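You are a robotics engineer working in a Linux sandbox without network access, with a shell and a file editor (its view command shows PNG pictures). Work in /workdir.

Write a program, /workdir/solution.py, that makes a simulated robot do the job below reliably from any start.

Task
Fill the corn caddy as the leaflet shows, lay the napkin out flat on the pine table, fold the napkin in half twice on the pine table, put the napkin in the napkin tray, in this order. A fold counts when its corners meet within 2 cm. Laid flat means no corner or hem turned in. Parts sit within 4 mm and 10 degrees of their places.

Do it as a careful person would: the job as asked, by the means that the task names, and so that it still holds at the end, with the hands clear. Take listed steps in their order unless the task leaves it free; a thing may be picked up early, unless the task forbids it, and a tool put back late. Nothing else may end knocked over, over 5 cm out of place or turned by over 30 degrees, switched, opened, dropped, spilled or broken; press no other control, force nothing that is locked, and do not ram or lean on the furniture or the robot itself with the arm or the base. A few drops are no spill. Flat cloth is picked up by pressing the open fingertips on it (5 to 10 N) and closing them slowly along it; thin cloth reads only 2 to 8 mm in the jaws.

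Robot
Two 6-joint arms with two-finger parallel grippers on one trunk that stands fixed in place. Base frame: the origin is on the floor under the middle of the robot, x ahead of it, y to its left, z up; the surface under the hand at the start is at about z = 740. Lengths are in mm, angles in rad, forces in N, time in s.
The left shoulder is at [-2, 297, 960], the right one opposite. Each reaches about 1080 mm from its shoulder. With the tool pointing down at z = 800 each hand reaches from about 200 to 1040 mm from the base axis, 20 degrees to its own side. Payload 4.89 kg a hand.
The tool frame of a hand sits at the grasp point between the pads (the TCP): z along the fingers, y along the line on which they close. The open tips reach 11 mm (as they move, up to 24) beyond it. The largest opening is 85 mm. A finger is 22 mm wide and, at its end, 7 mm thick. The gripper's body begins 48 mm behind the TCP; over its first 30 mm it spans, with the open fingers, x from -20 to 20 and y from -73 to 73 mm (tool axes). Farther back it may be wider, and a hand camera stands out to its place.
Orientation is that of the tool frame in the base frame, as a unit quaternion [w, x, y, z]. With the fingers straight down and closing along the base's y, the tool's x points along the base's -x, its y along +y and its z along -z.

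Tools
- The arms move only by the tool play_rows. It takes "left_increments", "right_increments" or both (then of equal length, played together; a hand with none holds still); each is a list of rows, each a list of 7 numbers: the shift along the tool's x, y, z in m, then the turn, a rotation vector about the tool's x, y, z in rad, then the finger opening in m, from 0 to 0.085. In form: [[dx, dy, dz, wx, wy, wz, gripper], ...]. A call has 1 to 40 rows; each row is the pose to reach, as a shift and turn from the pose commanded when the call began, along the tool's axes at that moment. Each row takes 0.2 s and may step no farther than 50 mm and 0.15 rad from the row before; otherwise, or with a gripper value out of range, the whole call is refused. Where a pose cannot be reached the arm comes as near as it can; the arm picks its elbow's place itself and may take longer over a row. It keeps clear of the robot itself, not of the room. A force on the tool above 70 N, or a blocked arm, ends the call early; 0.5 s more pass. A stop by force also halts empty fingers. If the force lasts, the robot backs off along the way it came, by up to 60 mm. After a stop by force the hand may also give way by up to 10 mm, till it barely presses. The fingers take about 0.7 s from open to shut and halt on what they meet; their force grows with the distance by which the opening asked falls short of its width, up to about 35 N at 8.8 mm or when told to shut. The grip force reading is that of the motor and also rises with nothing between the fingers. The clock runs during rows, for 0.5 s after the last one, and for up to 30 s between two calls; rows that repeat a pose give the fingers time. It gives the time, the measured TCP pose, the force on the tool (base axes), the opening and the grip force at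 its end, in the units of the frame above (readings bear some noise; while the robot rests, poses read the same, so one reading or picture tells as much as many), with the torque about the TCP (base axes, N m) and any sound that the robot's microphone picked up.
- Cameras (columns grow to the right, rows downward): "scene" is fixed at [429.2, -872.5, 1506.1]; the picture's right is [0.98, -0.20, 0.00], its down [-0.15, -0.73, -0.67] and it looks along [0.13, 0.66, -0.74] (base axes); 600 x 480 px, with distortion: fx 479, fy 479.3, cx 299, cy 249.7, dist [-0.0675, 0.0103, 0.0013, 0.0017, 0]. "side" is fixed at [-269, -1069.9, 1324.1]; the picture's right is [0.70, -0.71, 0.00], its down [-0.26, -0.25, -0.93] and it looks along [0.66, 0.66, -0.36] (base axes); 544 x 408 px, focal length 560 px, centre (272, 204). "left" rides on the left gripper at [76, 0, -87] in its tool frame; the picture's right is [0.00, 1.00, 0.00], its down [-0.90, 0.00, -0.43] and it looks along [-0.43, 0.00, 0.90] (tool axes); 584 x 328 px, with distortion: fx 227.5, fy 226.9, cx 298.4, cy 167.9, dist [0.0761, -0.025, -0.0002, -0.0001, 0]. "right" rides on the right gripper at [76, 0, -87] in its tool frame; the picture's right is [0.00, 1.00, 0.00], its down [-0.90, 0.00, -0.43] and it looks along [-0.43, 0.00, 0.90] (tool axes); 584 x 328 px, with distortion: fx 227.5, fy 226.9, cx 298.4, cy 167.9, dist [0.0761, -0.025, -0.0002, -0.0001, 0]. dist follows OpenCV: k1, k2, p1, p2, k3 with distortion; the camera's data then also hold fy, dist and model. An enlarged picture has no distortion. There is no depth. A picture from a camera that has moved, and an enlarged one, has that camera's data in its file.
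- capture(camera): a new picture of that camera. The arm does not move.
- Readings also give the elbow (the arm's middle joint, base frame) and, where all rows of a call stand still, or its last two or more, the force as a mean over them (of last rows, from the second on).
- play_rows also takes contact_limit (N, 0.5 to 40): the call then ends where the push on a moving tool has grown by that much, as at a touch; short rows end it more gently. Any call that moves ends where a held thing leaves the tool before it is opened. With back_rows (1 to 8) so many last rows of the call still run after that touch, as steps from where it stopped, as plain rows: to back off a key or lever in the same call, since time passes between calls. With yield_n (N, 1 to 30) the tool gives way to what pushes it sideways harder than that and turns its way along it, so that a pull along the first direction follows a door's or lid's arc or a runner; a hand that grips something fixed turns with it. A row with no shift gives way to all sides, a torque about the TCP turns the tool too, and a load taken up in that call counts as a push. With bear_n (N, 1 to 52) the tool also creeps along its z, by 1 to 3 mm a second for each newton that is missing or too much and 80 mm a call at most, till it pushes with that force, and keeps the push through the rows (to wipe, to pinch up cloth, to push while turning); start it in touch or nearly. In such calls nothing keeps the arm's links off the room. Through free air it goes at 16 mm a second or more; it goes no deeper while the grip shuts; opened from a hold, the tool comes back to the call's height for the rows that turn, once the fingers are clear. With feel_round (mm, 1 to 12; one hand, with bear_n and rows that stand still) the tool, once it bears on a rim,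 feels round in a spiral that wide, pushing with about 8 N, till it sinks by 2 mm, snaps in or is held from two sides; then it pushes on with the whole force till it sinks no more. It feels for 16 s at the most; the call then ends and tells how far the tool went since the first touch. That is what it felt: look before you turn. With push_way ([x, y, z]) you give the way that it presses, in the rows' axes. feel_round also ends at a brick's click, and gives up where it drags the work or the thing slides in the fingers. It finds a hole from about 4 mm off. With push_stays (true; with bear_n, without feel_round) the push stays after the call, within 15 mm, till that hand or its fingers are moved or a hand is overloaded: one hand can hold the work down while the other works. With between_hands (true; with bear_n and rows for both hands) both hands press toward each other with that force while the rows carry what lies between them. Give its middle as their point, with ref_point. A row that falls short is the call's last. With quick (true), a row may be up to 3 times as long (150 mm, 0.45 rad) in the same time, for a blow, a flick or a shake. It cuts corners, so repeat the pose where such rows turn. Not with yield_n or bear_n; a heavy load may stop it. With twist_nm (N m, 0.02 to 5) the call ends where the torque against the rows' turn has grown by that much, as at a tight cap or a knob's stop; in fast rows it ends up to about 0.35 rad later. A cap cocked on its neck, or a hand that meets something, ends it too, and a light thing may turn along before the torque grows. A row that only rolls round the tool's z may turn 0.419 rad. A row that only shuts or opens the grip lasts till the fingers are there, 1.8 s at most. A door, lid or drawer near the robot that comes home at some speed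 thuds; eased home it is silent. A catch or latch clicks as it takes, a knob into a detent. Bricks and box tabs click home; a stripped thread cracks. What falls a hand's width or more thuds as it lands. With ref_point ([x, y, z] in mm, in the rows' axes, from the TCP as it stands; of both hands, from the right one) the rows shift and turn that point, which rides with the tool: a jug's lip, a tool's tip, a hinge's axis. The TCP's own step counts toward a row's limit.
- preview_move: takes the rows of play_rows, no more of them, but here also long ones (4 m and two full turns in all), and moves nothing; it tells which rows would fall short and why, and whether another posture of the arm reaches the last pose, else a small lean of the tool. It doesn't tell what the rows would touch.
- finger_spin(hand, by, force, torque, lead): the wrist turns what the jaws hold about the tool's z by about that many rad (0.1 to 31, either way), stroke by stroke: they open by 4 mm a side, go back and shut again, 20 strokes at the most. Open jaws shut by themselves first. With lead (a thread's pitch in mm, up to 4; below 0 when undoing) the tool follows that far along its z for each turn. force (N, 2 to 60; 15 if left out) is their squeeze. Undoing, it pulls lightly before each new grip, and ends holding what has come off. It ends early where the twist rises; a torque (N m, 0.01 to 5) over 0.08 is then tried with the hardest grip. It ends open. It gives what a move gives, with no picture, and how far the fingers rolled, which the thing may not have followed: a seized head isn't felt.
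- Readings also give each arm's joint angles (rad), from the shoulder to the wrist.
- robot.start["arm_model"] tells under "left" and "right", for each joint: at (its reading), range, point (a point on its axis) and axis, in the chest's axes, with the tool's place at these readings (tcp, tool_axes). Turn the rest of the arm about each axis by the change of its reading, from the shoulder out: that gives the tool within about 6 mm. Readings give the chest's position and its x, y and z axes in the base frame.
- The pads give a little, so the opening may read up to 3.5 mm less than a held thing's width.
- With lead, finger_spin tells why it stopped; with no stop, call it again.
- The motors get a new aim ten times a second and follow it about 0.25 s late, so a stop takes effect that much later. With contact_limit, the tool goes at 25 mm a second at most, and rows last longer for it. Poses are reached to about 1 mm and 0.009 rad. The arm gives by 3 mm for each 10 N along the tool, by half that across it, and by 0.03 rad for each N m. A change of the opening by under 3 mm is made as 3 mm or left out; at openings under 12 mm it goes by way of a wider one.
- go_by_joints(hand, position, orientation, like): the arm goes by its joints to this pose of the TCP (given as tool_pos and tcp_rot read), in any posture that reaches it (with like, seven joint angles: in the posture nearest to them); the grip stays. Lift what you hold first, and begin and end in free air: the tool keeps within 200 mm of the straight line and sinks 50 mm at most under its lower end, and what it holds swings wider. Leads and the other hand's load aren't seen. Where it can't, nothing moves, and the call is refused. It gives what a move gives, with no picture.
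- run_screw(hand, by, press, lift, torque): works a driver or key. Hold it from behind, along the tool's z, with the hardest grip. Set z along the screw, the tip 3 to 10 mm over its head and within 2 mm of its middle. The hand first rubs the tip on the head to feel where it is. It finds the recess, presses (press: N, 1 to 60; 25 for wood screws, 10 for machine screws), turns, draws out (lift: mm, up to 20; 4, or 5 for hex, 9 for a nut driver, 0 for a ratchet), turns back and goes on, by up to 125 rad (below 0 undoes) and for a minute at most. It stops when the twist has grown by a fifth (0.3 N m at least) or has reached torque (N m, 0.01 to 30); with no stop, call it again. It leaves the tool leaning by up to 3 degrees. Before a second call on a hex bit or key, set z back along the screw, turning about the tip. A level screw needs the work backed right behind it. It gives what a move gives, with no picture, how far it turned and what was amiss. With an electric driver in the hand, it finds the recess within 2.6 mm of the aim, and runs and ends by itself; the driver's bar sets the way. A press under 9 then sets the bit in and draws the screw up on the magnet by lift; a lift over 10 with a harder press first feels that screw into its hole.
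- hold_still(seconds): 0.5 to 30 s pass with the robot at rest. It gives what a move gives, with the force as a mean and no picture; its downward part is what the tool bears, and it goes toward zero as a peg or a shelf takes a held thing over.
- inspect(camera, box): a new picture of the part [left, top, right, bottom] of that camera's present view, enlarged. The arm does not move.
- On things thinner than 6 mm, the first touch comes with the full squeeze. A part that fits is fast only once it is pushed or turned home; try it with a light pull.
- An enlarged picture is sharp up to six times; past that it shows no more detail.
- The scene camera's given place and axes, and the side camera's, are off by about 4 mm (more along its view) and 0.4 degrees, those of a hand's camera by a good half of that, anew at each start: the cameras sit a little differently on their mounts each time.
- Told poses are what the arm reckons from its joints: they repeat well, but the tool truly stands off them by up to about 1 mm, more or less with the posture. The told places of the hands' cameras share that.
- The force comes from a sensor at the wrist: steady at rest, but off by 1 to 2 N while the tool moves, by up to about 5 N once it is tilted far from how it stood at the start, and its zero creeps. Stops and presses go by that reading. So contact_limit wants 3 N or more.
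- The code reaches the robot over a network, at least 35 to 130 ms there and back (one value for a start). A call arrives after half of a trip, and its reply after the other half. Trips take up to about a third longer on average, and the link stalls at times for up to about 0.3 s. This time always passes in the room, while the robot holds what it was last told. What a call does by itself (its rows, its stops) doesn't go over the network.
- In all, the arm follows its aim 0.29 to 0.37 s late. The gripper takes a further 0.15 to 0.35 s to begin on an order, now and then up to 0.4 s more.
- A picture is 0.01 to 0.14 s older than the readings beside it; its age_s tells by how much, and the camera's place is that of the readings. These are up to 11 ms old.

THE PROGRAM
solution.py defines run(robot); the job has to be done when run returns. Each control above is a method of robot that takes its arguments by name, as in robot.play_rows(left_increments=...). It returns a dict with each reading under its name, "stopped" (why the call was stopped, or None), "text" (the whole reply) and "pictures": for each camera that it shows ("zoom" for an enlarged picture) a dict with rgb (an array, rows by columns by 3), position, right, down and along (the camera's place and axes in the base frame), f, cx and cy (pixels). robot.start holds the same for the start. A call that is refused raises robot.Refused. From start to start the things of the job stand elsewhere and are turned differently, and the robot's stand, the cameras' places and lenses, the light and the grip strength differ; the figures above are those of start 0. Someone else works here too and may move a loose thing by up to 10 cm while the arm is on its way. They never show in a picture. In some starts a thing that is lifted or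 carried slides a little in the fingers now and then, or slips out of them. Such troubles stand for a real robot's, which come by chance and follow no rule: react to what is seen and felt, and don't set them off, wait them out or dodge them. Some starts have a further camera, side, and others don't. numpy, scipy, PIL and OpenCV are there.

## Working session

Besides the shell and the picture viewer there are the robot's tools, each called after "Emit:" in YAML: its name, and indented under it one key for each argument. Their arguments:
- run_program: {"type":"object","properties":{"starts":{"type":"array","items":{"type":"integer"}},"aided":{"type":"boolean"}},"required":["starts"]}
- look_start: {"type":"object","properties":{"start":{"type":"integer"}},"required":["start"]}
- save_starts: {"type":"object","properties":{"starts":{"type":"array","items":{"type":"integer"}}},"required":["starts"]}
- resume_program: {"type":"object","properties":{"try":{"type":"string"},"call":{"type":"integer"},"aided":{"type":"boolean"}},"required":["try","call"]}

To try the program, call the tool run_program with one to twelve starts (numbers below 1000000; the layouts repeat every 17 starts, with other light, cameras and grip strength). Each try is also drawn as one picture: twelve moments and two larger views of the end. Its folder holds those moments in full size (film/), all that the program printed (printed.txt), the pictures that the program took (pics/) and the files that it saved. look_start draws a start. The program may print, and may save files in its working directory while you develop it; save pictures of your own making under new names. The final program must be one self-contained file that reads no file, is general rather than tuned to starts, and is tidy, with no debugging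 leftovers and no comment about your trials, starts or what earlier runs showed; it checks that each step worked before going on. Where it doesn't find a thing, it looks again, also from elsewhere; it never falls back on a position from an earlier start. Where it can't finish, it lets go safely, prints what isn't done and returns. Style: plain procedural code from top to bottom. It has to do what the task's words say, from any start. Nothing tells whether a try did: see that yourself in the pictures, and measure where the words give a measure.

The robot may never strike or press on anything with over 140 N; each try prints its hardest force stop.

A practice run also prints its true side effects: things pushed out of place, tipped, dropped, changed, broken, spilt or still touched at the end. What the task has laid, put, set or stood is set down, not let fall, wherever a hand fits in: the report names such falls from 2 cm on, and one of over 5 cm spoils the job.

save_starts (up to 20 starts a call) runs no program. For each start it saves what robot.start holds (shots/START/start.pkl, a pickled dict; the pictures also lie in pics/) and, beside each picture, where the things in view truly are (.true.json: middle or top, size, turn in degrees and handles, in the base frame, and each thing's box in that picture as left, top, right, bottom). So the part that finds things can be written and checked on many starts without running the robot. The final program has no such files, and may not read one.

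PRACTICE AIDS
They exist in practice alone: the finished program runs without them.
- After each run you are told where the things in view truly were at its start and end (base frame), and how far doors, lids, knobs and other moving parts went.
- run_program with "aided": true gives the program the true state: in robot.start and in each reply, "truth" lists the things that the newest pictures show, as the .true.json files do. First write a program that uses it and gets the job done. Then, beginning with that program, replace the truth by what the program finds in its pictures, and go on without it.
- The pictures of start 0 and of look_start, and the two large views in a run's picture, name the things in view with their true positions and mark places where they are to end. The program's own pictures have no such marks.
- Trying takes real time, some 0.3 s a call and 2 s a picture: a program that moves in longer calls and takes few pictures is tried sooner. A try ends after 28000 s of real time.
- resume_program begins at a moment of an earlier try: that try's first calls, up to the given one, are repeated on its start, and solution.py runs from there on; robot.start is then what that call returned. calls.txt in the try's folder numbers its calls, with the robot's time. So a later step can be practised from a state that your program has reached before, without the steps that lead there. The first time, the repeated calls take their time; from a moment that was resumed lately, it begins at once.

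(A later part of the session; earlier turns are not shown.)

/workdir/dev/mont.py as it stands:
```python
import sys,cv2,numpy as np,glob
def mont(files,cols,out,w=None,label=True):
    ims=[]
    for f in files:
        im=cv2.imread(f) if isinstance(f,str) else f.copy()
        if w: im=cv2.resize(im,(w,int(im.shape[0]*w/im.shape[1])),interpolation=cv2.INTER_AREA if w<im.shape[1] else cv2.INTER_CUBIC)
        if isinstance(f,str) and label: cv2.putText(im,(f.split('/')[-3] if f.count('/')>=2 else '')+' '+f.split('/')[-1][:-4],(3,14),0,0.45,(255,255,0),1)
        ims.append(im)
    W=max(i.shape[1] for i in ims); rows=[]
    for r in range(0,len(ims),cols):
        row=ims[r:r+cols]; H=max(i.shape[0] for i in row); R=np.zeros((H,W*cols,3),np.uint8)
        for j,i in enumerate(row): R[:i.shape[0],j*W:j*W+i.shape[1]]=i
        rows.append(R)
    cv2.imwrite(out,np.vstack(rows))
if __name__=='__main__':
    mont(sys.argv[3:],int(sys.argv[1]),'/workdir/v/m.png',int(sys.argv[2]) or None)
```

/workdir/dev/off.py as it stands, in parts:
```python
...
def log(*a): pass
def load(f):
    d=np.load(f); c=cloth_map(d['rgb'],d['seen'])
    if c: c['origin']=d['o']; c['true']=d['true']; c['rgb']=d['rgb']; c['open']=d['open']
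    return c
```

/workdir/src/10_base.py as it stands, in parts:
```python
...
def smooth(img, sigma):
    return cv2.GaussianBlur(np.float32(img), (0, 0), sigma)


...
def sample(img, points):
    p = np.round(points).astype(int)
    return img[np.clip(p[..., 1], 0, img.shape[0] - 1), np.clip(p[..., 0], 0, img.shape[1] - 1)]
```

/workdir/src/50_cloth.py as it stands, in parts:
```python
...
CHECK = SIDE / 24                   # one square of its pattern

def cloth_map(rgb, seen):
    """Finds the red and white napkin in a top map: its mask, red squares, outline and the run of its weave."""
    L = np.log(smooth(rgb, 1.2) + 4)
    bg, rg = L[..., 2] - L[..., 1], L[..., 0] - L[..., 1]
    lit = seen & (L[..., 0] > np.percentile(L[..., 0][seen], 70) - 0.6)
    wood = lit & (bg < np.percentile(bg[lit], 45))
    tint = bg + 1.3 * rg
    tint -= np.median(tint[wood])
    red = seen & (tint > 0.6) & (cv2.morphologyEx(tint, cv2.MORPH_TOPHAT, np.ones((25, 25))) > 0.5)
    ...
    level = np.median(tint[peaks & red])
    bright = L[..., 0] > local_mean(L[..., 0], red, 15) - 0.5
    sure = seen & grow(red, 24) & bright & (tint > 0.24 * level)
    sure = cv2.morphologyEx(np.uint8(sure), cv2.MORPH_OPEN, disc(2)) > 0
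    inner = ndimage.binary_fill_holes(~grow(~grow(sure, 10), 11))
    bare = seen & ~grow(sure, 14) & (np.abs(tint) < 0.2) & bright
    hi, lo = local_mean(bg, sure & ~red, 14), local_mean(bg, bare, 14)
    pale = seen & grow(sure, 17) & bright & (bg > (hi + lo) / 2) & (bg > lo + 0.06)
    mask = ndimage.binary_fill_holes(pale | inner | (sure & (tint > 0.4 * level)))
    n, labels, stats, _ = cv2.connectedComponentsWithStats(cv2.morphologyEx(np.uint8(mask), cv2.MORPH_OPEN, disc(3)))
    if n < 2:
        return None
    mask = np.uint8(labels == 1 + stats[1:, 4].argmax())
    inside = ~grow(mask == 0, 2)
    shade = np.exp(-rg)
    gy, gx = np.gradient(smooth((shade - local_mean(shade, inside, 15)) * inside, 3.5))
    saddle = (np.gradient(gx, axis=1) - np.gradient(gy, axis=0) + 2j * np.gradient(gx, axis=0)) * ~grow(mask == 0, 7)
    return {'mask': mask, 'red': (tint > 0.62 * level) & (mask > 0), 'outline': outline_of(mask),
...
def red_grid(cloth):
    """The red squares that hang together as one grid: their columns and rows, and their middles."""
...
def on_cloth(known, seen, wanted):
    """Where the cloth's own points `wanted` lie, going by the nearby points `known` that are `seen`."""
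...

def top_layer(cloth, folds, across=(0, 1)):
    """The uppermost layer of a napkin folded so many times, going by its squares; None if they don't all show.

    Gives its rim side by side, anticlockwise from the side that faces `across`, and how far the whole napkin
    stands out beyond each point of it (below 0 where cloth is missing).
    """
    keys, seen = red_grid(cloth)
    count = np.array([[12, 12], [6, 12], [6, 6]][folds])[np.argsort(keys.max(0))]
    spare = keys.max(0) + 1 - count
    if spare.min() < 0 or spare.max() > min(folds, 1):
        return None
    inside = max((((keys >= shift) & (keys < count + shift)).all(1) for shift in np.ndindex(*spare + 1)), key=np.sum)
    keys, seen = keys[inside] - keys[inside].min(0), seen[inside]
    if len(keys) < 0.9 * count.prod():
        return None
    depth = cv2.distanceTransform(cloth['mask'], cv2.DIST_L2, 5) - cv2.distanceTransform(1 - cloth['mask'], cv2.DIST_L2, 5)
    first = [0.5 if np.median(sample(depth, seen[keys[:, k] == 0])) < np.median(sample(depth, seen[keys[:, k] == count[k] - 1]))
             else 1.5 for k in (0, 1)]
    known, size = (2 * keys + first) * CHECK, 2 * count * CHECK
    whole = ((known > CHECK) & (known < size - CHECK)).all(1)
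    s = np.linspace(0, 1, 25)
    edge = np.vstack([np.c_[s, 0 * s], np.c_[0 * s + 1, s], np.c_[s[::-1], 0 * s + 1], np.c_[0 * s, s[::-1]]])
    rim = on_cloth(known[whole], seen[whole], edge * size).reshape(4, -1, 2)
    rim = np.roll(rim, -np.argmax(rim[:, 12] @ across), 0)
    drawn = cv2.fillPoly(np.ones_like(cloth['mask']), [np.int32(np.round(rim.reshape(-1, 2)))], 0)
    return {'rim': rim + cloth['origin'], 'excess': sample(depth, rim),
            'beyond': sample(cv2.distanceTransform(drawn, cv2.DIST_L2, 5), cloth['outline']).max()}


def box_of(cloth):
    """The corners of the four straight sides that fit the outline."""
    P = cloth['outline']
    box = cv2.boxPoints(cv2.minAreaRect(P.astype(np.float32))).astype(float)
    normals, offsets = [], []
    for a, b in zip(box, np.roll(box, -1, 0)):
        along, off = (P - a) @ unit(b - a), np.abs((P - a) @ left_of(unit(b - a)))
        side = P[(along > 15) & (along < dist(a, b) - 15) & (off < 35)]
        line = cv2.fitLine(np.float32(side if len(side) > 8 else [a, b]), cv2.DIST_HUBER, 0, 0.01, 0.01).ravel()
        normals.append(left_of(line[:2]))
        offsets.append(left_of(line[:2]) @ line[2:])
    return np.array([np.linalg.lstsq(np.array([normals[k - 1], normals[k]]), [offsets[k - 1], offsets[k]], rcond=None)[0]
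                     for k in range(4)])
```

```bash
cd /workdir; cat src/10_base.py; echo ------; cat dev/devtools.py; echo -----; cat dev/n1.py; echo ----; cat dev/dry.py; cat dev/off.py; cat dev/sum.sh; cat build.sh
```

```text
"""Fills the corn caddy, then spreads the napkin, folds it twice and lays it in its tray.

Lengths are in mm and angles in degrees, in the base frame.
"""
import re
import time  #dev

import cv2
import numpy as np
from scipy import ndimage, optimize
from scipy.spatial.transform import Rotation

TABLE = 740.0                       # height of the table top
TIP = 24.0                          # shut fingertips reach this far beyond the TCP
HANDS = ('left', 'right')
ARM_AXIS = {'left': np.array([60.0, 420.0]), 'right': np.array([60.0, -420.0])}
UP = np.array([0.0, 0.0, 1.0])

state = {}                          # the robot, its newest readings and what has been found


# ---------------------------------------------------------------- geometry

def unit(v):
    return np.asarray(v, float) / (np.linalg.norm(v, axis=-1, keepdims=True) + 1e-12)


def dist(a, b):
    return np.linalg.norm(np.subtract(a, b), axis=-1)


def heading(v):
    return np.degrees(np.arctan2(v[1], v[0]))


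def towards(angle):
    return np.array([np.cos(np.radians(angle)), np.sin(np.radians(angle))])


def left_of(u):
    return np.stack([-u[..., 1], u[..., 0]], -1)


def wrap(angle, period=360):
    return (angle + period / 2) % period - period / 2


def at_height(p, z):
    return np.array([p[0], p[1], z], float)


def turned(axis, angle):
    return Rotation.from_rotvec(unit(axis) * np.radians(angle)).as_matrix()


def down(yaw, tilt=0):
    """The tool pointing down with its camera on the side opposite `yaw`; `tilt` swings the fingers towards `yaw`."""
    return turned(UP, yaw) @ np.diag([-1.0, 1.0, -1.0]) @ turned([0, 1, 0], -tilt)


# ---------------------------------------------------------------- moving

def act(name, **args):
    reply = getattr(state['robot'], name)(**args)
    if 'left_tool_pos' in reply:
        state['now'] = reply
    if 'truth' in reply: state['truth'] = reply['truth']  #dev
    if reply.get('stopped'): log('stopped', name, reply['stopped'][:90])  #dev
    return reply


def pose(hand):
    w, x, y, z = state['now'][hand + '_tcp_rot']
    return np.array(state['now'][hand + '_tool_pos'], float), Rotation.from_quat([x, y, z, w]).as_matrix()


def width(hand):
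    return state['now'][hand + '_width']


def track_of(legs, step, turn):
    """Cuts legs into rows. A leg maps a hand to (place, axes, opening), None for unchanged; 'rows' is its least length."""
    hands = [h for h in HANDS if any(h in leg for leg in legs)]
    last = {h: (*pose(h), state['opening'][h]) for h in hands}
    track = []
    for leg in legs:
        goal, spin, rows = {}, {}, leg.get('rows', 1)
        for h in hands:
            asked = (*leg.get(h, ()), None, None, None)
            goal[h] = [old if new is None else np.array(new, float) for old, new in zip(last[h], asked)]
            spin[h] = Rotation.from_matrix(last[h][1].T @ goal[h][1]).as_rotvec()
            rows = max(rows, int(np.ceil(max(dist(goal[h][0], last[h][0]) / step, np.linalg.norm(spin[h]) / turn))))
        for f in np.arange(1, rows + 1) / rows:
            track.append({h: (last[h][0] + (goal[h][0] - last[h][0]) * f,
                              last[h][1] @ Rotation.from_rotvec(spin[h] * f).as_matrix(),
                              last[h][2] + (goal[h][2] - last[h][2]) * f) for h in hands})
        last = goal
    return track


def increments(track):
    rows = {}
    for h in track[0]:
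        p, R = pose(h)
        rows[h + '_increments'] = [[*(R.T @ (row[h][0] - p) / 1000).tolist(),
                                    *Rotation.from_matrix(R.T @ row[h][1]).as_rotvec().tolist(),
                                    float(np.clip(row[h][2], 0, 85)) / 1000] for row in track]
    return rows


def glide(legs, step=45, turn=0.135, carrying=False, **options):
    """Plays the legs and tells whether they ran to their end. Only a hand that is carrying stops for a lost hold."""
    track = track_of(legs, step, turn)
    while track:
        far = any(dist(track[0][h][0], pose(h)[0]) > 1.08 * step or
                  Rotation.from_matrix(pose(h)[1].T @ track[0][h][1]).magnitude() > 1.08 * turn for h in track[0])
        if far:
            track = track_of([track[0]], step, turn) + track[1:]
        part = track[:40]
        stopped = act('play_rows', **increments(part), **options)['stopped']
        row = re.search(r'row (\d+)', stopped or '')
        done = min(int(row.group(1)), len(part)) if row else len(part)
        for h, (_, _, opening) in part[done - 1].items():
            state['opening'][h] = float(opening)
        if stopped and (carrying or 'left the tool' not in stopped):
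            return False
        track = track[done - bool(stopped and done > 1):]
    return True


def playable(legs):
    reply = act('preview_move', **increments(track_of(legs, 4000, 7)))
    return not any(reply.get(hand + ' hand would fall short') for hand in HANDS)


def hurry(legs, **options):
    return glide(legs, step=100, turn=0.3, quick=True, **options)


# ---------------------------------------------------------------- pictures

def capture(camera):
    return act('capture', camera=camera)['pictures'][camera]


def enlarge(camera, box):
    return act('inspect', camera=camera, box=[int(round(b)) for b in box])['pictures']['zoom']


def lens(pic):
    K = np.array([[pic['f'], 0, pic['cx']], [0, pic.get('fy', pic['f']), pic['cy']], [0, 0, 1.0]])
    return K, np.array(pic.get('dist', [0.0] * 5), float), np.array([pic['right'], pic['down'], pic['along']], float)


def project(pic, points):
    K, d, axes = lens(pic)
    c = (np.asarray(points, float) - pic['position']) @ axes.T
    z = np.maximum(c[..., 2], 1e-3)
    x, y = c[..., 0] / z, c[..., 1] / z
    r2 = np.minimum(x * x + y * y, 3.0)
    k = 1 + d[0] * r2 + d[1] * r2 * r2
    u = x * k + 2 * d[2] * x * y + d[3] * (r2 + 2 * x * x)
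    v = y * k + d[2] * (r2 + 2 * y * y) + 2 * d[3] * x * y
    return np.stack([K[0, 0] * u + K[0, 2], K[1, 1] * v + K[1, 2]], -1)


def rays(pic, pixels):
    K, d, axes = lens(pic)
    n = cv2.undistortPoints(np.asarray(pixels, float).reshape(-1, 1, 2), K, d).reshape(-1, 2)
    v = np.c_[n, np.ones(len(n))] @ axes
    return v / np.linalg.norm(v, axis=1, keepdims=True)


def on_plane(pic, pixels, z):
    v = rays(pic, pixels)
    return pic['position'] + v * ((z - pic['position'][2]) / v[:, 2])[:, None]


def top_map(pic, centre, half=300, z=TABLE + 2):
    """The picture redrawn from straight above at 1 mm a pixel, where it has data, and the place of its first pixel."""
    g = np.arange(-half, half, dtype=float)
    X, Y = np.meshgrid(centre[0] + g, centre[1] + g)
    px = project(pic, np.dstack([X, Y, np.full_like(X, z)])).astype(np.float32)
    h, w = pic['rgb'].shape[:2]
    seen = (px[..., 0] > 0) & (px[..., 0] < w - 1) & (px[..., 1] > 0) & (px[..., 1] < h - 1)
    return cv2.remap(pic['rgb'], px[..., 0], px[..., 1], cv2.INTER_LINEAR), seen, np.array(centre[:2], float) - half


def disc(r):
    return cv2.getStructuringElement(cv2.MORPH_ELLIPSE, (2 * r + 1, 2 * r + 1))


def smooth(img, sigma):
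    return cv2.GaussianBlur(np.float32(img), (0, 0), sigma)


def grow(mask, r):
    return cv2.distanceTransform(np.uint8(~(mask > 0)), cv2.DIST_L2, 5) <= r


def local_mean(img, where, sigma):
    if not where.any():
        return np.zeros_like(img)
    return (smooth(img * where, sigma) + 1e-3 * img[where].mean()) / (smooth(where, sigma) + 1e-3)


def sample(img, points):
    p = np.round(points).astype(int)
    return img[np.clip(p[..., 1], 0, img.shape[0] - 1), np.clip(p[..., 0], 0, img.shape[1] - 1)]
------


import json, os
STARTS={(600,0):0,(555,78):1,(560,-1):2,(560,20):3,(554,83):4,(547,122):5,(558,54):6,(553,91):7,(556,72):8,(640,119):9,(560,8):10,(560,4):11,(561,15):12,(560,-8):13,(643,106):14,(557,60):15,(620,-22):16}
def startno(robot):
    p=robot.start['left_tool_pos']
    return STARTS[min(STARTS,key=lambda k:np.hypot(k[0]-p[0],k[1]-p[1]))]
def log(*a):
    open('log.txt','a').write('%.1f '%state['now']['clock']+' '.join(map(str,a))+'\n')
def info():
    return str([np.round(pose(h)[0]).astype(int).tolist() for h in HANDS]).replace(' ','')+' '+str([width(h) for h in HANDS])
def truth(name):
    return [t for t in state.get('truth') or [] if t['name']==name]
def gaps():
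    n=truth('napkin')
    if not n: return None
    k=np.array(n[0]['own_corners'])
    return [round(float(dist(k[i],k[j]))) for i,j in ((0,1),(2,3),(1,2),(3,0),(0,2),(1,3))]
def layers():
    n=truth('napkin')
    if not n: return ''
    k=np.array(n[0]['own_corners']); g=gaps()
    if max(g)<70: return 'Q%d '%max(g)+str((k-np.r_[k[:,:2].mean(0),740]).round().astype(int).tolist()).replace(' ','')
    for pairs in (((0,1),(2,3)),((1,2),(3,0))):
        if max(dist(k[i],k[j]) for i,j in pairs)<70:
            return 'H '+str([(k[i]-k[j]).round().astype(int).tolist() for i,j in sorted(pairs,key=lambda p:-k[p[0],0])]).replace(' ','')
    return 'z '+str([int(p[2]-740) for p in k]).replace(' ','') if n[0]['lies_open']>.88 else ''
def dev_view(rgb,seen,o,c):
    n=truth('napkin'); state['k']=state.get('k',0)+1; state['true_corners']=np.array(n[0]['own_corners']) if n else None
    np.savez_compressed('map%02d.npz'%state['k'],rgb=rgb,seen=seen,o=o,true=np.array(n[0]['own_corners']) if n else 0,open=n[0]['lies_open'] if n else 0)
    if not c: log('VIEW',state['k'],'none'); return
    fs=top_layer(c,0) if c['share']>.8 else None
    log('VIEW %d=%.2f'%(state['k'],c['share']),'(%.2f)'%n[0]['lies_open'] if n and c['share']>.88 else '','f%d/%d'%flaws(fs) if fs else '',layers(),'real',round(time.time()-state['t0']))
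def dev_tray(t,low):
    q=[x for x in truth('napkin tray') if 'top' in x]
    log('tray',t['p'][:2].round(),'met %.2f'%t['met'],q and (t['p'][:2]-q[0]['top'][:2]).round(1),'lane',state['lane'].round(),'width',round(2*(state['lane'][1]-low)))
def dev_late():
    return time.time()-state['t0']>state.get('limit',1e9)
def begin(robot):
    state.update(robot=robot,now=robot.start,truth=robot.start.get('truth'),t0=time.time())
    state['opening']={h:(lambda w:0 if w<15 else min(w,85))(robot.start[h+'_width']) for h in HANDS}
    if all(h in robot.start['pictures'] for h in HANDS): state['lenses']={h:(robot.start['pictures'][h],pose(h)) for h in HANDS}
    state['mount']={h:np.zeros(6) for h in HANDS}
def shot(tag):
    p=enlarge('left',[150,100,446,270]); cv2.imwrite('s%02d_%s.jpg'%(state['k'],tag),p['rgb'][...,::-1])
def scene_shot(tag):
    m=hands_line()[0]; u=project(state['robot'].start['pictures']['scene'],at_height(m,830))
    p=enlarge('scene',[u[0]-80,u[1]-64,u[0]+80,u[1]+64]); cv2.imwrite('c%02d_%s.jpg'%(state['k'],tag),p['rgb'][...,::-1])
def corner_shots(c,fs):
    import pickle; pic=capture('right'); out=[]
    for q in fs['corners']:
        u=project(pic,at_height(q,741)); u=np.clip(u,(56,32),(527,295)); out.append(enlarge('right',[u[0]-55,u[1]-31,u[0]+55,u[1]+31]))
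    pickle.dump((out,fs['rim'],state['true_corners']),open('corners%02d.pkl'%state['k'],'wb'))
def peek(tag,hand='left'):
    state['n']=state.get('n',0)+1
    p=enlarge(hand,[170,95,426,250]); cv2.imwrite('p%02d_%s.jpg'%(state['n'],tag),p['rgb'][...,::-1]); n=truth('napkin'); log(tag,info(),n and str((np.array(n[0]['own_corners'])-np.r_[hands_line()[0],740]).round().astype(int).tolist()).replace(' ',''),round(time.time()-state['t0']))
def resumed():
    p=pose('right')[0]; state['lane']=p[:2]+(0,52)
    rgb,seen,o=top_map(state['robot'].start['pictures']['zoom'],state['lane']); c=cloth_map(rgb,seen); c['origin']=o
    return c
def tray_view():
    t=state['tray'][0]
    hurry([{'right':(at_height(state['lane']+(0,-200),1000),down(90),85),'left':([t[0],t[1]+52,1050],down(-90),85)},{'left':()}])
    rgb,seen,o=top_map(enlarge('left',[105,0,490,216]),t,z=748.); c=cloth_map(rgb,seen); c and c.update(origin=o); dev_view(rgb,seen,o,c)
def counter(tag):
    for k in range(1000):
        try: os.mkdir('/tmp/%s_%d'%(tag,k)); return k
        except FileExistsError: pass
def scene(robot,no):
    import glob
    begin(robot); state['lenses']={h:(capture(h),pose(h)) for h in HANDS}
    t=json.load(open(glob.glob(f'/workdir/shots/{no}/pics/*scene*.true.json')[0])); t=t if isinstance(t,list) else t.get('things',t)
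    get=lambda n,k:[x for x in t if x['name']==n and k in x][0]
    mk=lambda kind,x,extra=0:thing(kind,at_height(x['centre'],TABLE),turned(UP,x['yaw']+extra))
    state['edge']=get('pine table','top')['top'][0]-395
    state['tray']=mk('tray',get('napkin tray','centre')); state['tray']['R']=turned(UP,wrap(get('napkin tray','centre')['yaw'],90))
    state['caddy']=mk('caddy',get('corn caddy','centre')); state['board']=[mk('board',get('seasoning board','centre'))]
    low=max(b['p'][1]+np.abs(b['R'][1])@footprint(b) for b in (state['caddy'],*state['board'])); tray=state['tray']
    state['lane']=np.array([state['edge']+230,(low+tray['p'][1]-np.abs(tray['R'][1])@footprint(tray))/2])
    log('scene',state['edge'],state['lane'],[(b['p'].round(),(np.abs(b['R'])@footprint(b)).round()) for b in (state['caddy'],*state['board'],tray)])
def rel():
    n=truth('napkin')
    return n and str((np.array(n[0]['own_corners'])-(state['edge'],round(state['lane'][1]),740)).round().astype(int).tolist()).replace(' ','')
-----
def dev_keep(pic): pass
def run(robot):
    begin(robot); no=startno(robot)
    i=[0,2,3,6,7,8,10,11,12,13,14,16].index(no)
    state.update(seated=list(range(7)),loose=[],board=[],failed=[],limit=1500,up=[2,9,15][i%3],most=30)
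    hurry([{'left':([420,430,1080],down(-20),85)}])
    any(find_caddy() and calibrate() for k in range(3)); survey()
    log('RESULT',put_napkin_away())
----
import sys,pickle,numpy as np
exec(open('/workdir/solution.py').read())
import os; os.makedirs('/tmp/fake',exist_ok=True); os.chdir('/tmp/fake'); open('log.txt','w')
src=open('/workdir/dev/fake.py').read(); exec(src[src.index('class Robot'):src.index('maps=[')])
maps=[load('/workdir/runs/%s.npz'%n) for n in sys.argv[1].split()]
def look_at_napkin(at,back=128,z=0):
    look_down(HANDS[int(at[1] < state['lane'][1] + 150)],at,back); c=maps.pop(0); log('view',c['share']); return c
def find_tray(): state['lane'][1]=-40; return True
if len(sys.argv)>2: room_to_scoop=lambda:False
state.update(edge=353,caddy=thing('caddy',(450,-400,740),turned(UP,90)),board=[],tray=thing('tray',(516,309,740),turned(UP,-6)),up=5,most=30)
try: print(put_napkin_away())
finally: print(open('log.txt').read())
import glob,sys,numpy as np,cv2
for f in ('src/10_base.py','src/50_cloth.py','src/60_napkin.py'): exec(open('/workdir/'+f).read())
def log(*a): pass
def load(f):
    d=np.load(f); c=cloth_map(d['rgb'],d['seen'])
    if c: c['origin']=d['o']; c['true']=d['true']; c['rgb']=d['rgb']; c['open']=d['open']
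    return c
#!/bin/bash
for d in $(ls -d runs/$1_start* | sort -t t -k3 -n); do echo -n "${d##*_start}: "; grep -E "VIEW|DRAG|SMOOTH|FOLD|TRAY|LOST|PASS|SHORT|FETCH|misfit|gap|RESULT|stopped" $d/log.txt | grep -v "force on the tool changed" | sed -E 's/^[0-9.]+ //; s/VIEW //; s/ +real [0-9]+//; s/stopped play_rows stopped in row [0-9]+//; s/the held thing.*/slip/; s/PASS.*True, False.*/PW/; s/PASS.*True.$/PH/; s/PASS.*/P/; s/LOST.*/LOST/; s/FETCH.*/FETCH/; s/\.( |\])/\1/g; s/ +/ /g; s/\[ /[/' | cut -c1-75 | tr '\n' '|'; tail -1 $d/log.txt | cut -d' ' -f1 | tr '\n' ' '; grep -o 'real [0-9]*' $d/log.txt | tail -1; done
#!/bin/bash
# build.sh files... -> solution.py (dev build)
cd /workdir; cat "$@" | grep -v '^ *#real ' > solution.py; python3 -c "import ast;ast.parse(open('solution.py').read())" && date
```

```bash
cd /workdir; cat > /tmp/a.py <<'E'
exec(open('/workdir/dev/off.py').read())
for n in ('040_start0/map02','040_start0/map03','040_start0/map04'):
    c=load('/workdir/runs/%s.npz'%n)
    k,s=red_grid(c); print(n,c['share'],len(k),k.max(0)+1)
    im=c['rgb'].copy()
    for p,q in zip(s,k): cv2.circle(im,tuple(np.int32(p)),3,(0,255,0),-1)
    cv2.polylines(im,[np.int32(c['outline'])],True,(0,0,255),1)
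    m=np.int32(c['middle']); 
    im=cv2.resize(im[max(m[1]-200,0):m[1]+200,max(m[0]-200,0):m[0]+200],(600,600))
    cv2.imwrite('/tmp/t_%s.png'%n[-2:],im[...,::-1])
E
python3 /tmp/a.py; python3 dev/mont.py 3 600 /tmp/t_02.png /tmp/t_03.png /tmp/t_04.png
```

```text
040_start0/map02 0.4956635588176949 72 [12  6]
040_start0/map03 0.24968855385836145 30 [5 6]
040_start0/map04 0.26711366792303115 31 [6 6]
```

View /workdir/v/m.png

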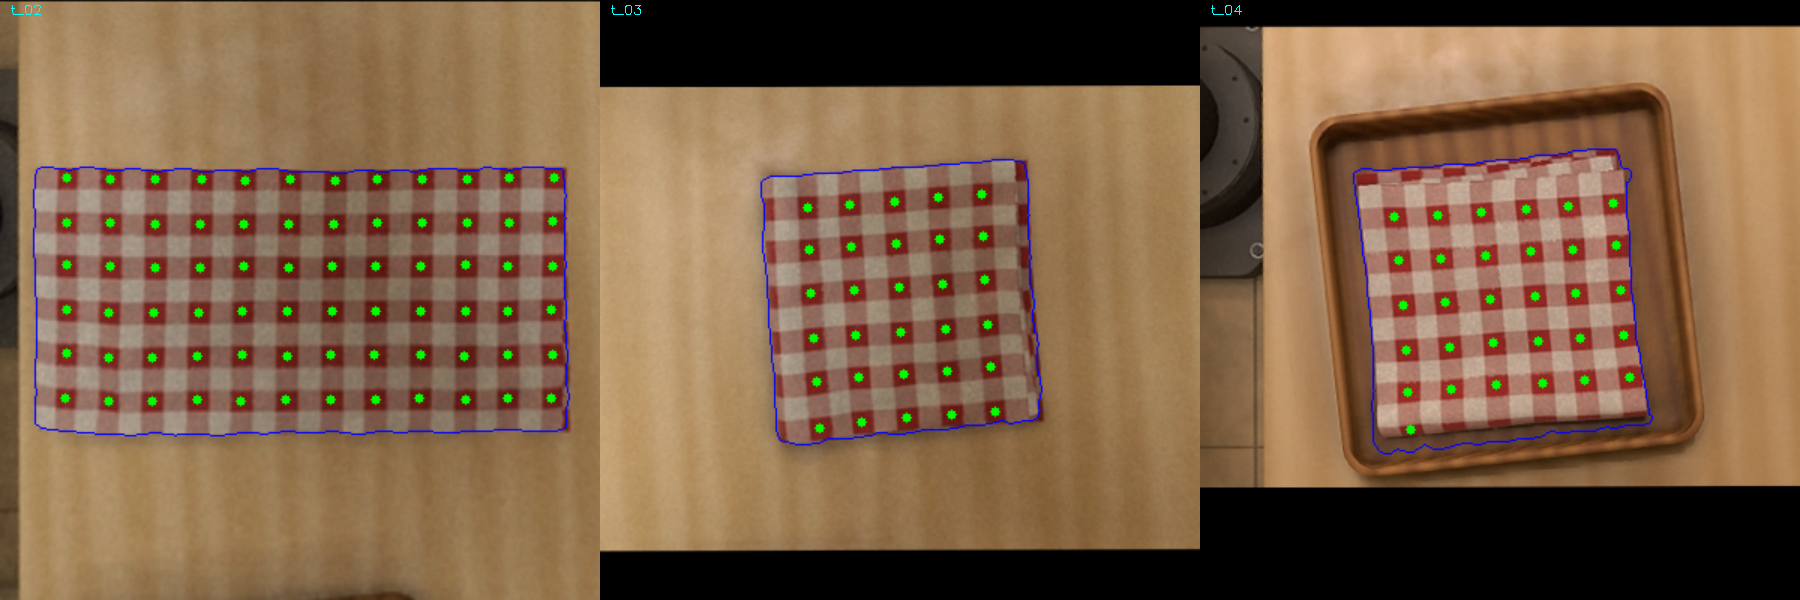

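```bash
cd /workdir; ls runs/*/map*.npz | wc -l; cat > /tmp/a.py <<'E'
exec(open('/workdir/dev/off.py').read())
d=np.load('/workdir/runs/040_start0/map04.npz'); rgb=d['rgb']; c=load('/workdir/runs/040_start0/map04.npz')
m=np.int32(c['middle']); print(m, c['true'].round())
L=np.log(smooth(rgb,1.2)+4); bg,rg=L[...,2]-L[...,1],L[...,0]-L[...,1]; t=bg+1.3*rg
for x in (m[0]-60,m[0]-45):
  print()
  for y in range(m[1]+60,m[1]+125,3): print(y,rgb[y,x],c['mask'][y,x],t[y,x].round(2),bg[y,x].round(2))
E
python3 /tmp/a.py; python3 - <<'E'
import glob,numpy as np
n=0
for f in sorted(glob.glob('/workdir/runs/*/map*.npz')):
    try:
        d=np.load(f); k=d['true']
        if k.ndim==2 and np.ptp(k[:,:2],axis=0).max()<45: print(f.split('runs/')[1], int(max(np.linalg.norm(a-b) for a in k for b in k)), k[:,:2].mean(0).round(), k[:,2].min().round())
    except Exception as e: pass
E
```

```text
751
[297 312] [[591. 218. 749.]
 [594. 233. 752.]
 [586. 224. 753.]
 [590. 223. 749.]]

372 [153  41  35] 1 1.45 -0.14
375 [159  44  38] 1 1.44 -0.15
378 [153  43  35] 1 1.22 -0.17
381 [177 116 100] 1 0.46 -0.14
384 [177 125 109] 1 0.3 -0.14
387 [181 129 111] 1 0.29 -0.14
390 [169 119 102] 1 0.29 -0.14
393 [169 119 102] 1 0.35 -0.14
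396 [134  55  47] 1 0.91 -0.16
399 [113  37  30] 1 1.16 -0.19
402 [72 34 25] 1 0.59 -0.27
405 [86 57 42] 1 0.2 -0.3
408 [94 63 45] 1 0.16 -0.33
411 [101  67  46] 1 0.15 -0.35
414 [103  67  45] 1 0.13 -0.4
417 [93 55 29] 0 0.02 -0.6
420 [125  76  37] 0 -0.02 -0.66
423 [144  89  52] 0 0.06 -0.56
426 [98 57 25] 0 -0.05 -0.7
429 [71 46 22] 0 -0.12 -0.66
432 [97 67 37] 0 -0.09 -0.55
435 [113  79  47] 0 -0.07 -0.5

372 [181 129 112] 1 0.28 -0.14
375 [188 136 118] 1 0.27 -0.15
378 [178 134 114] 1 0.19 -0.14
381 [208 180 157] 1 0.06 -0.13
384 [199 174 152] 1 0.04 -0.13
387 [191 166 145] 1 0.05 -0.13
390 [186 160 139] 1 0.05 -0.14
393 [177 147 126] 1 0.11 -0.15
396 [136  92  76] 1 0.29 -0.18
399 [120  79  61] 1 0.29 -0.22
402 [72 48 35] 1 0.22 -0.3
405 [92 61 43] 1 0.17 -0.34
408 [98 63 43] 1 0.16 -0.35
411 [106  69  46] 1 0.14 -0.39
414 [96 60 34] 0 0.06 -0.51
417 [89 51 22] 0 -0.05 -0.69
420 [145  92  49] 0 -0.02 -0.59
423 [141  88  45] 0 -0.03 -0.61
426 [62 35  9] 0 -0.19 -0.78
429 [81 55 29] 0 -0.1 -0.57
432 [108  77  48] 0 -0.04 -0.44
435 [129  96  63] 0 -0.02 -0.39
009_start0/map06.npz 24 [664.  54.] 741.0
011_start11/map01.npz 19 [486.  88.] 741.0
012_start11/map01.npz 46 [470.  86.] 741.0
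013_start11/map01.npz 33 [482.  72.] 741.0
016_start11/map01.npz 26 [486.  80.] 742.0
017_start0/map08.npz 16 [603.  48.] 742.0
017_start14/map06.npz 27 [400.  99.] 741.0
017_start14/map07.npz 28 [298. 437.] 747.0
018_start11/map02.npz 20 [473.  83.] 741.0
019_start11/map02.npz 20 [471.  88.] 741.0
025_start0/map07.npz 23 [616.  81.] 741.0
026_start10/map07.npz 22 [464.  -9.] 742.0
026_start10/map08.npz 28 [468. 350.] 749.0
026_start14/map06.npz 13 [452. 128.] 741.0
026_start2/map07.npz 17 [566.   7.] 741.0
030_start8/map01.npz 39 [553.   6.] 741.0
031_start8/map01.npz 26 [566.  -2.] 741.0
031_start8/map02.npz 39 [584. 352.] 747.0
037_start12/map29.npz 17 [573.  14.] 741.0
037_start12/map30.npz 17 [573.  14.] 741.0
037_start2/map12.npz 11 [576.  12.] 741.0
037_start2/map13.npz 20 [614. 297.] 747.0
037_start6/map21.npz 11 [575.  57.] 741.0
037_start6/map22.npz 19 [583. 386.] 747.0
039_start0/map03.npz 31 [362.  82.] 741.0
040_start0/map03.npz 11 [698.  72.] 743.0
040_start0/map04.npz 15 [590. 224.] 749.0
```

```bash
cd /workdir; python3 - <<'E'
s=open('src/50_cloth.py').read()
s=s.replace("""    mask = ndimage.binary_fill_holes(pale | inner | (sure & (tint > 0.4 * level)))
""","""    sheen = (bg < np.median(bg[sure]) - 0.13) & (tint < 0.4 * level) & in_tray
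    mask = ndimage.binary_fill_holes((pale | inner | (sure & (tint > 0.4 * level))) & ~sheen)
""").replace("def cloth_map(rgb, seen):","def cloth_map(rgb, seen, in_tray=False):")
old=s[s.index("def top_layer"):s.index("def box_of")]
new='''def top_layer(cloth, folds, across=(0, 1)):
    """The uppermost layer of a napkin folded so many times, going by its squares; None if they don't all show.

    Gives its rim side by side, anticlockwise from the side that faces `across`, and how far the whole napkin
    stands out beyond each point of it (below 0 where cloth is missing). A row of squares may be lost in a fold or gained there.
    """
    keys, seen = red_grid(cloth)
    extent = keys.max(0) + 1
    count = np.array([[12, 12], [6, 12], [6, 6]][folds])[np.argsort(np.argsort(extent))]
    if (np.abs(extent - count) > (count < 12)).any() or len(keys) < 0.88 * np.minimum(extent, count).prod():
        return None
    depth = cv2.distanceTransform(cloth['mask'], cv2.DIST_L2, 5) - cv2.distanceTransform(1 - cloth['mask'], cv2.DIST_L2, 5)
    outline, ones = cloth['outline'], np.ones((len(keys), 1))
    places = (np.c_[outline, np.ones(len(outline))] @ np.linalg.lstsq(np.c_[seen, ones], 2.0 * keys, rcond=None)[0]).T
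    low, high = np.percentile(places, [12, 88], axis=1)
    first = np.round(count - (low + high) / 2 - 0.5) + 0.5
    known, size = (2 * keys + first) * CHECK, 2 * count * CHECK
    whole = ((known > CHECK) & (known < size - CHECK)).all(1)
    s = np.linspace(0, 1, 25)
    edge = np.vstack([np.c_[s, 0 * s], np.c_[0 * s + 1, s], np.c_[s[::-1], 0 * s + 1], np.c_[0 * s, s[::-1]]])
    rim = on_cloth(known[whole], seen[whole], edge * size).reshape(4, -1, 2)
    rim = np.roll(rim, -np.argmax(rim[:, 12] @ across), 0)
    drawn = cv2.fillPoly(np.ones_like(cloth['mask']), [np.int32(np.round(rim.reshape(-1, 2)))], 0)
    return {'rim': rim + cloth['origin'], 'excess': sample(depth, rim),
            'beyond': sample(cv2.distanceTransform(drawn, cv2.DIST_L2, 5), outline).max()}


'''
open('/tmp/new50.py','w').write(s.replace(old,new))
open('/tmp/mid50.py','w').write(s)
E
cat > /tmp/a.py <<'E'
exec(open('/workdir/dev/off.py').read())
exec(open('/tmp/new50.py').read())
def load(f,t):
    d=np.load(f); c=cloth_map(d['rgb'],d['seen'],t)
    if c: c['origin']=d['o']; c['true']=d['true']; c['rgb']=d['rgb']; c['open']=d['open']
    return c
fs=[]
for n in '017_start0/map08 026_start14/map06 026_start2/map07 037_start12/map29 037_start2/map12 037_start6/map21 040_start0/map03 039_start0/map03 026_start10/map08 037_start2/map13 037_start6/map22 040_start0/map04'.split():
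    d=np.load('/workdir/runs/%s.npz'%n); c=load('/workdir/runs/%s.npz'%n,d['true'][:,2].min()>745)
    k,s=red_grid(c); q=top_layer(c,2)
    im=c['rgb'].copy()
    for p in s: cv2.circle(im,tuple(np.int32(p)),2,(0,255,0),-1)
    m=np.int32(c['middle'])-125
    im=cv2.resize(im[m[1]:m[1]+250,m[0]:m[0]+250],(500,500))
    T=lambda P:np.int32((P-m+.5)*2)
    cv2.polylines(im,[T(c['outline'])],True,(0,0,255),1)
    if q: cv2.polylines(im,[T(q['rim'].reshape(-1,2)-c['origin'])],True,(255,255,0),1)
    for p in c['true']: cv2.circle(im,tuple(T(p[:2]-c['origin'])),3,(0,255,255),-1)
    f='/tmp/t_%s.png'%n.replace('/','_'); fs.append(f); cv2.imwrite(f,im[...,::-1])
import os; os.system('python3 dev/mont.py 4 480 '+' '.join(fs))
E
python3 /tmp/a.py
```

```text
(no output)
```

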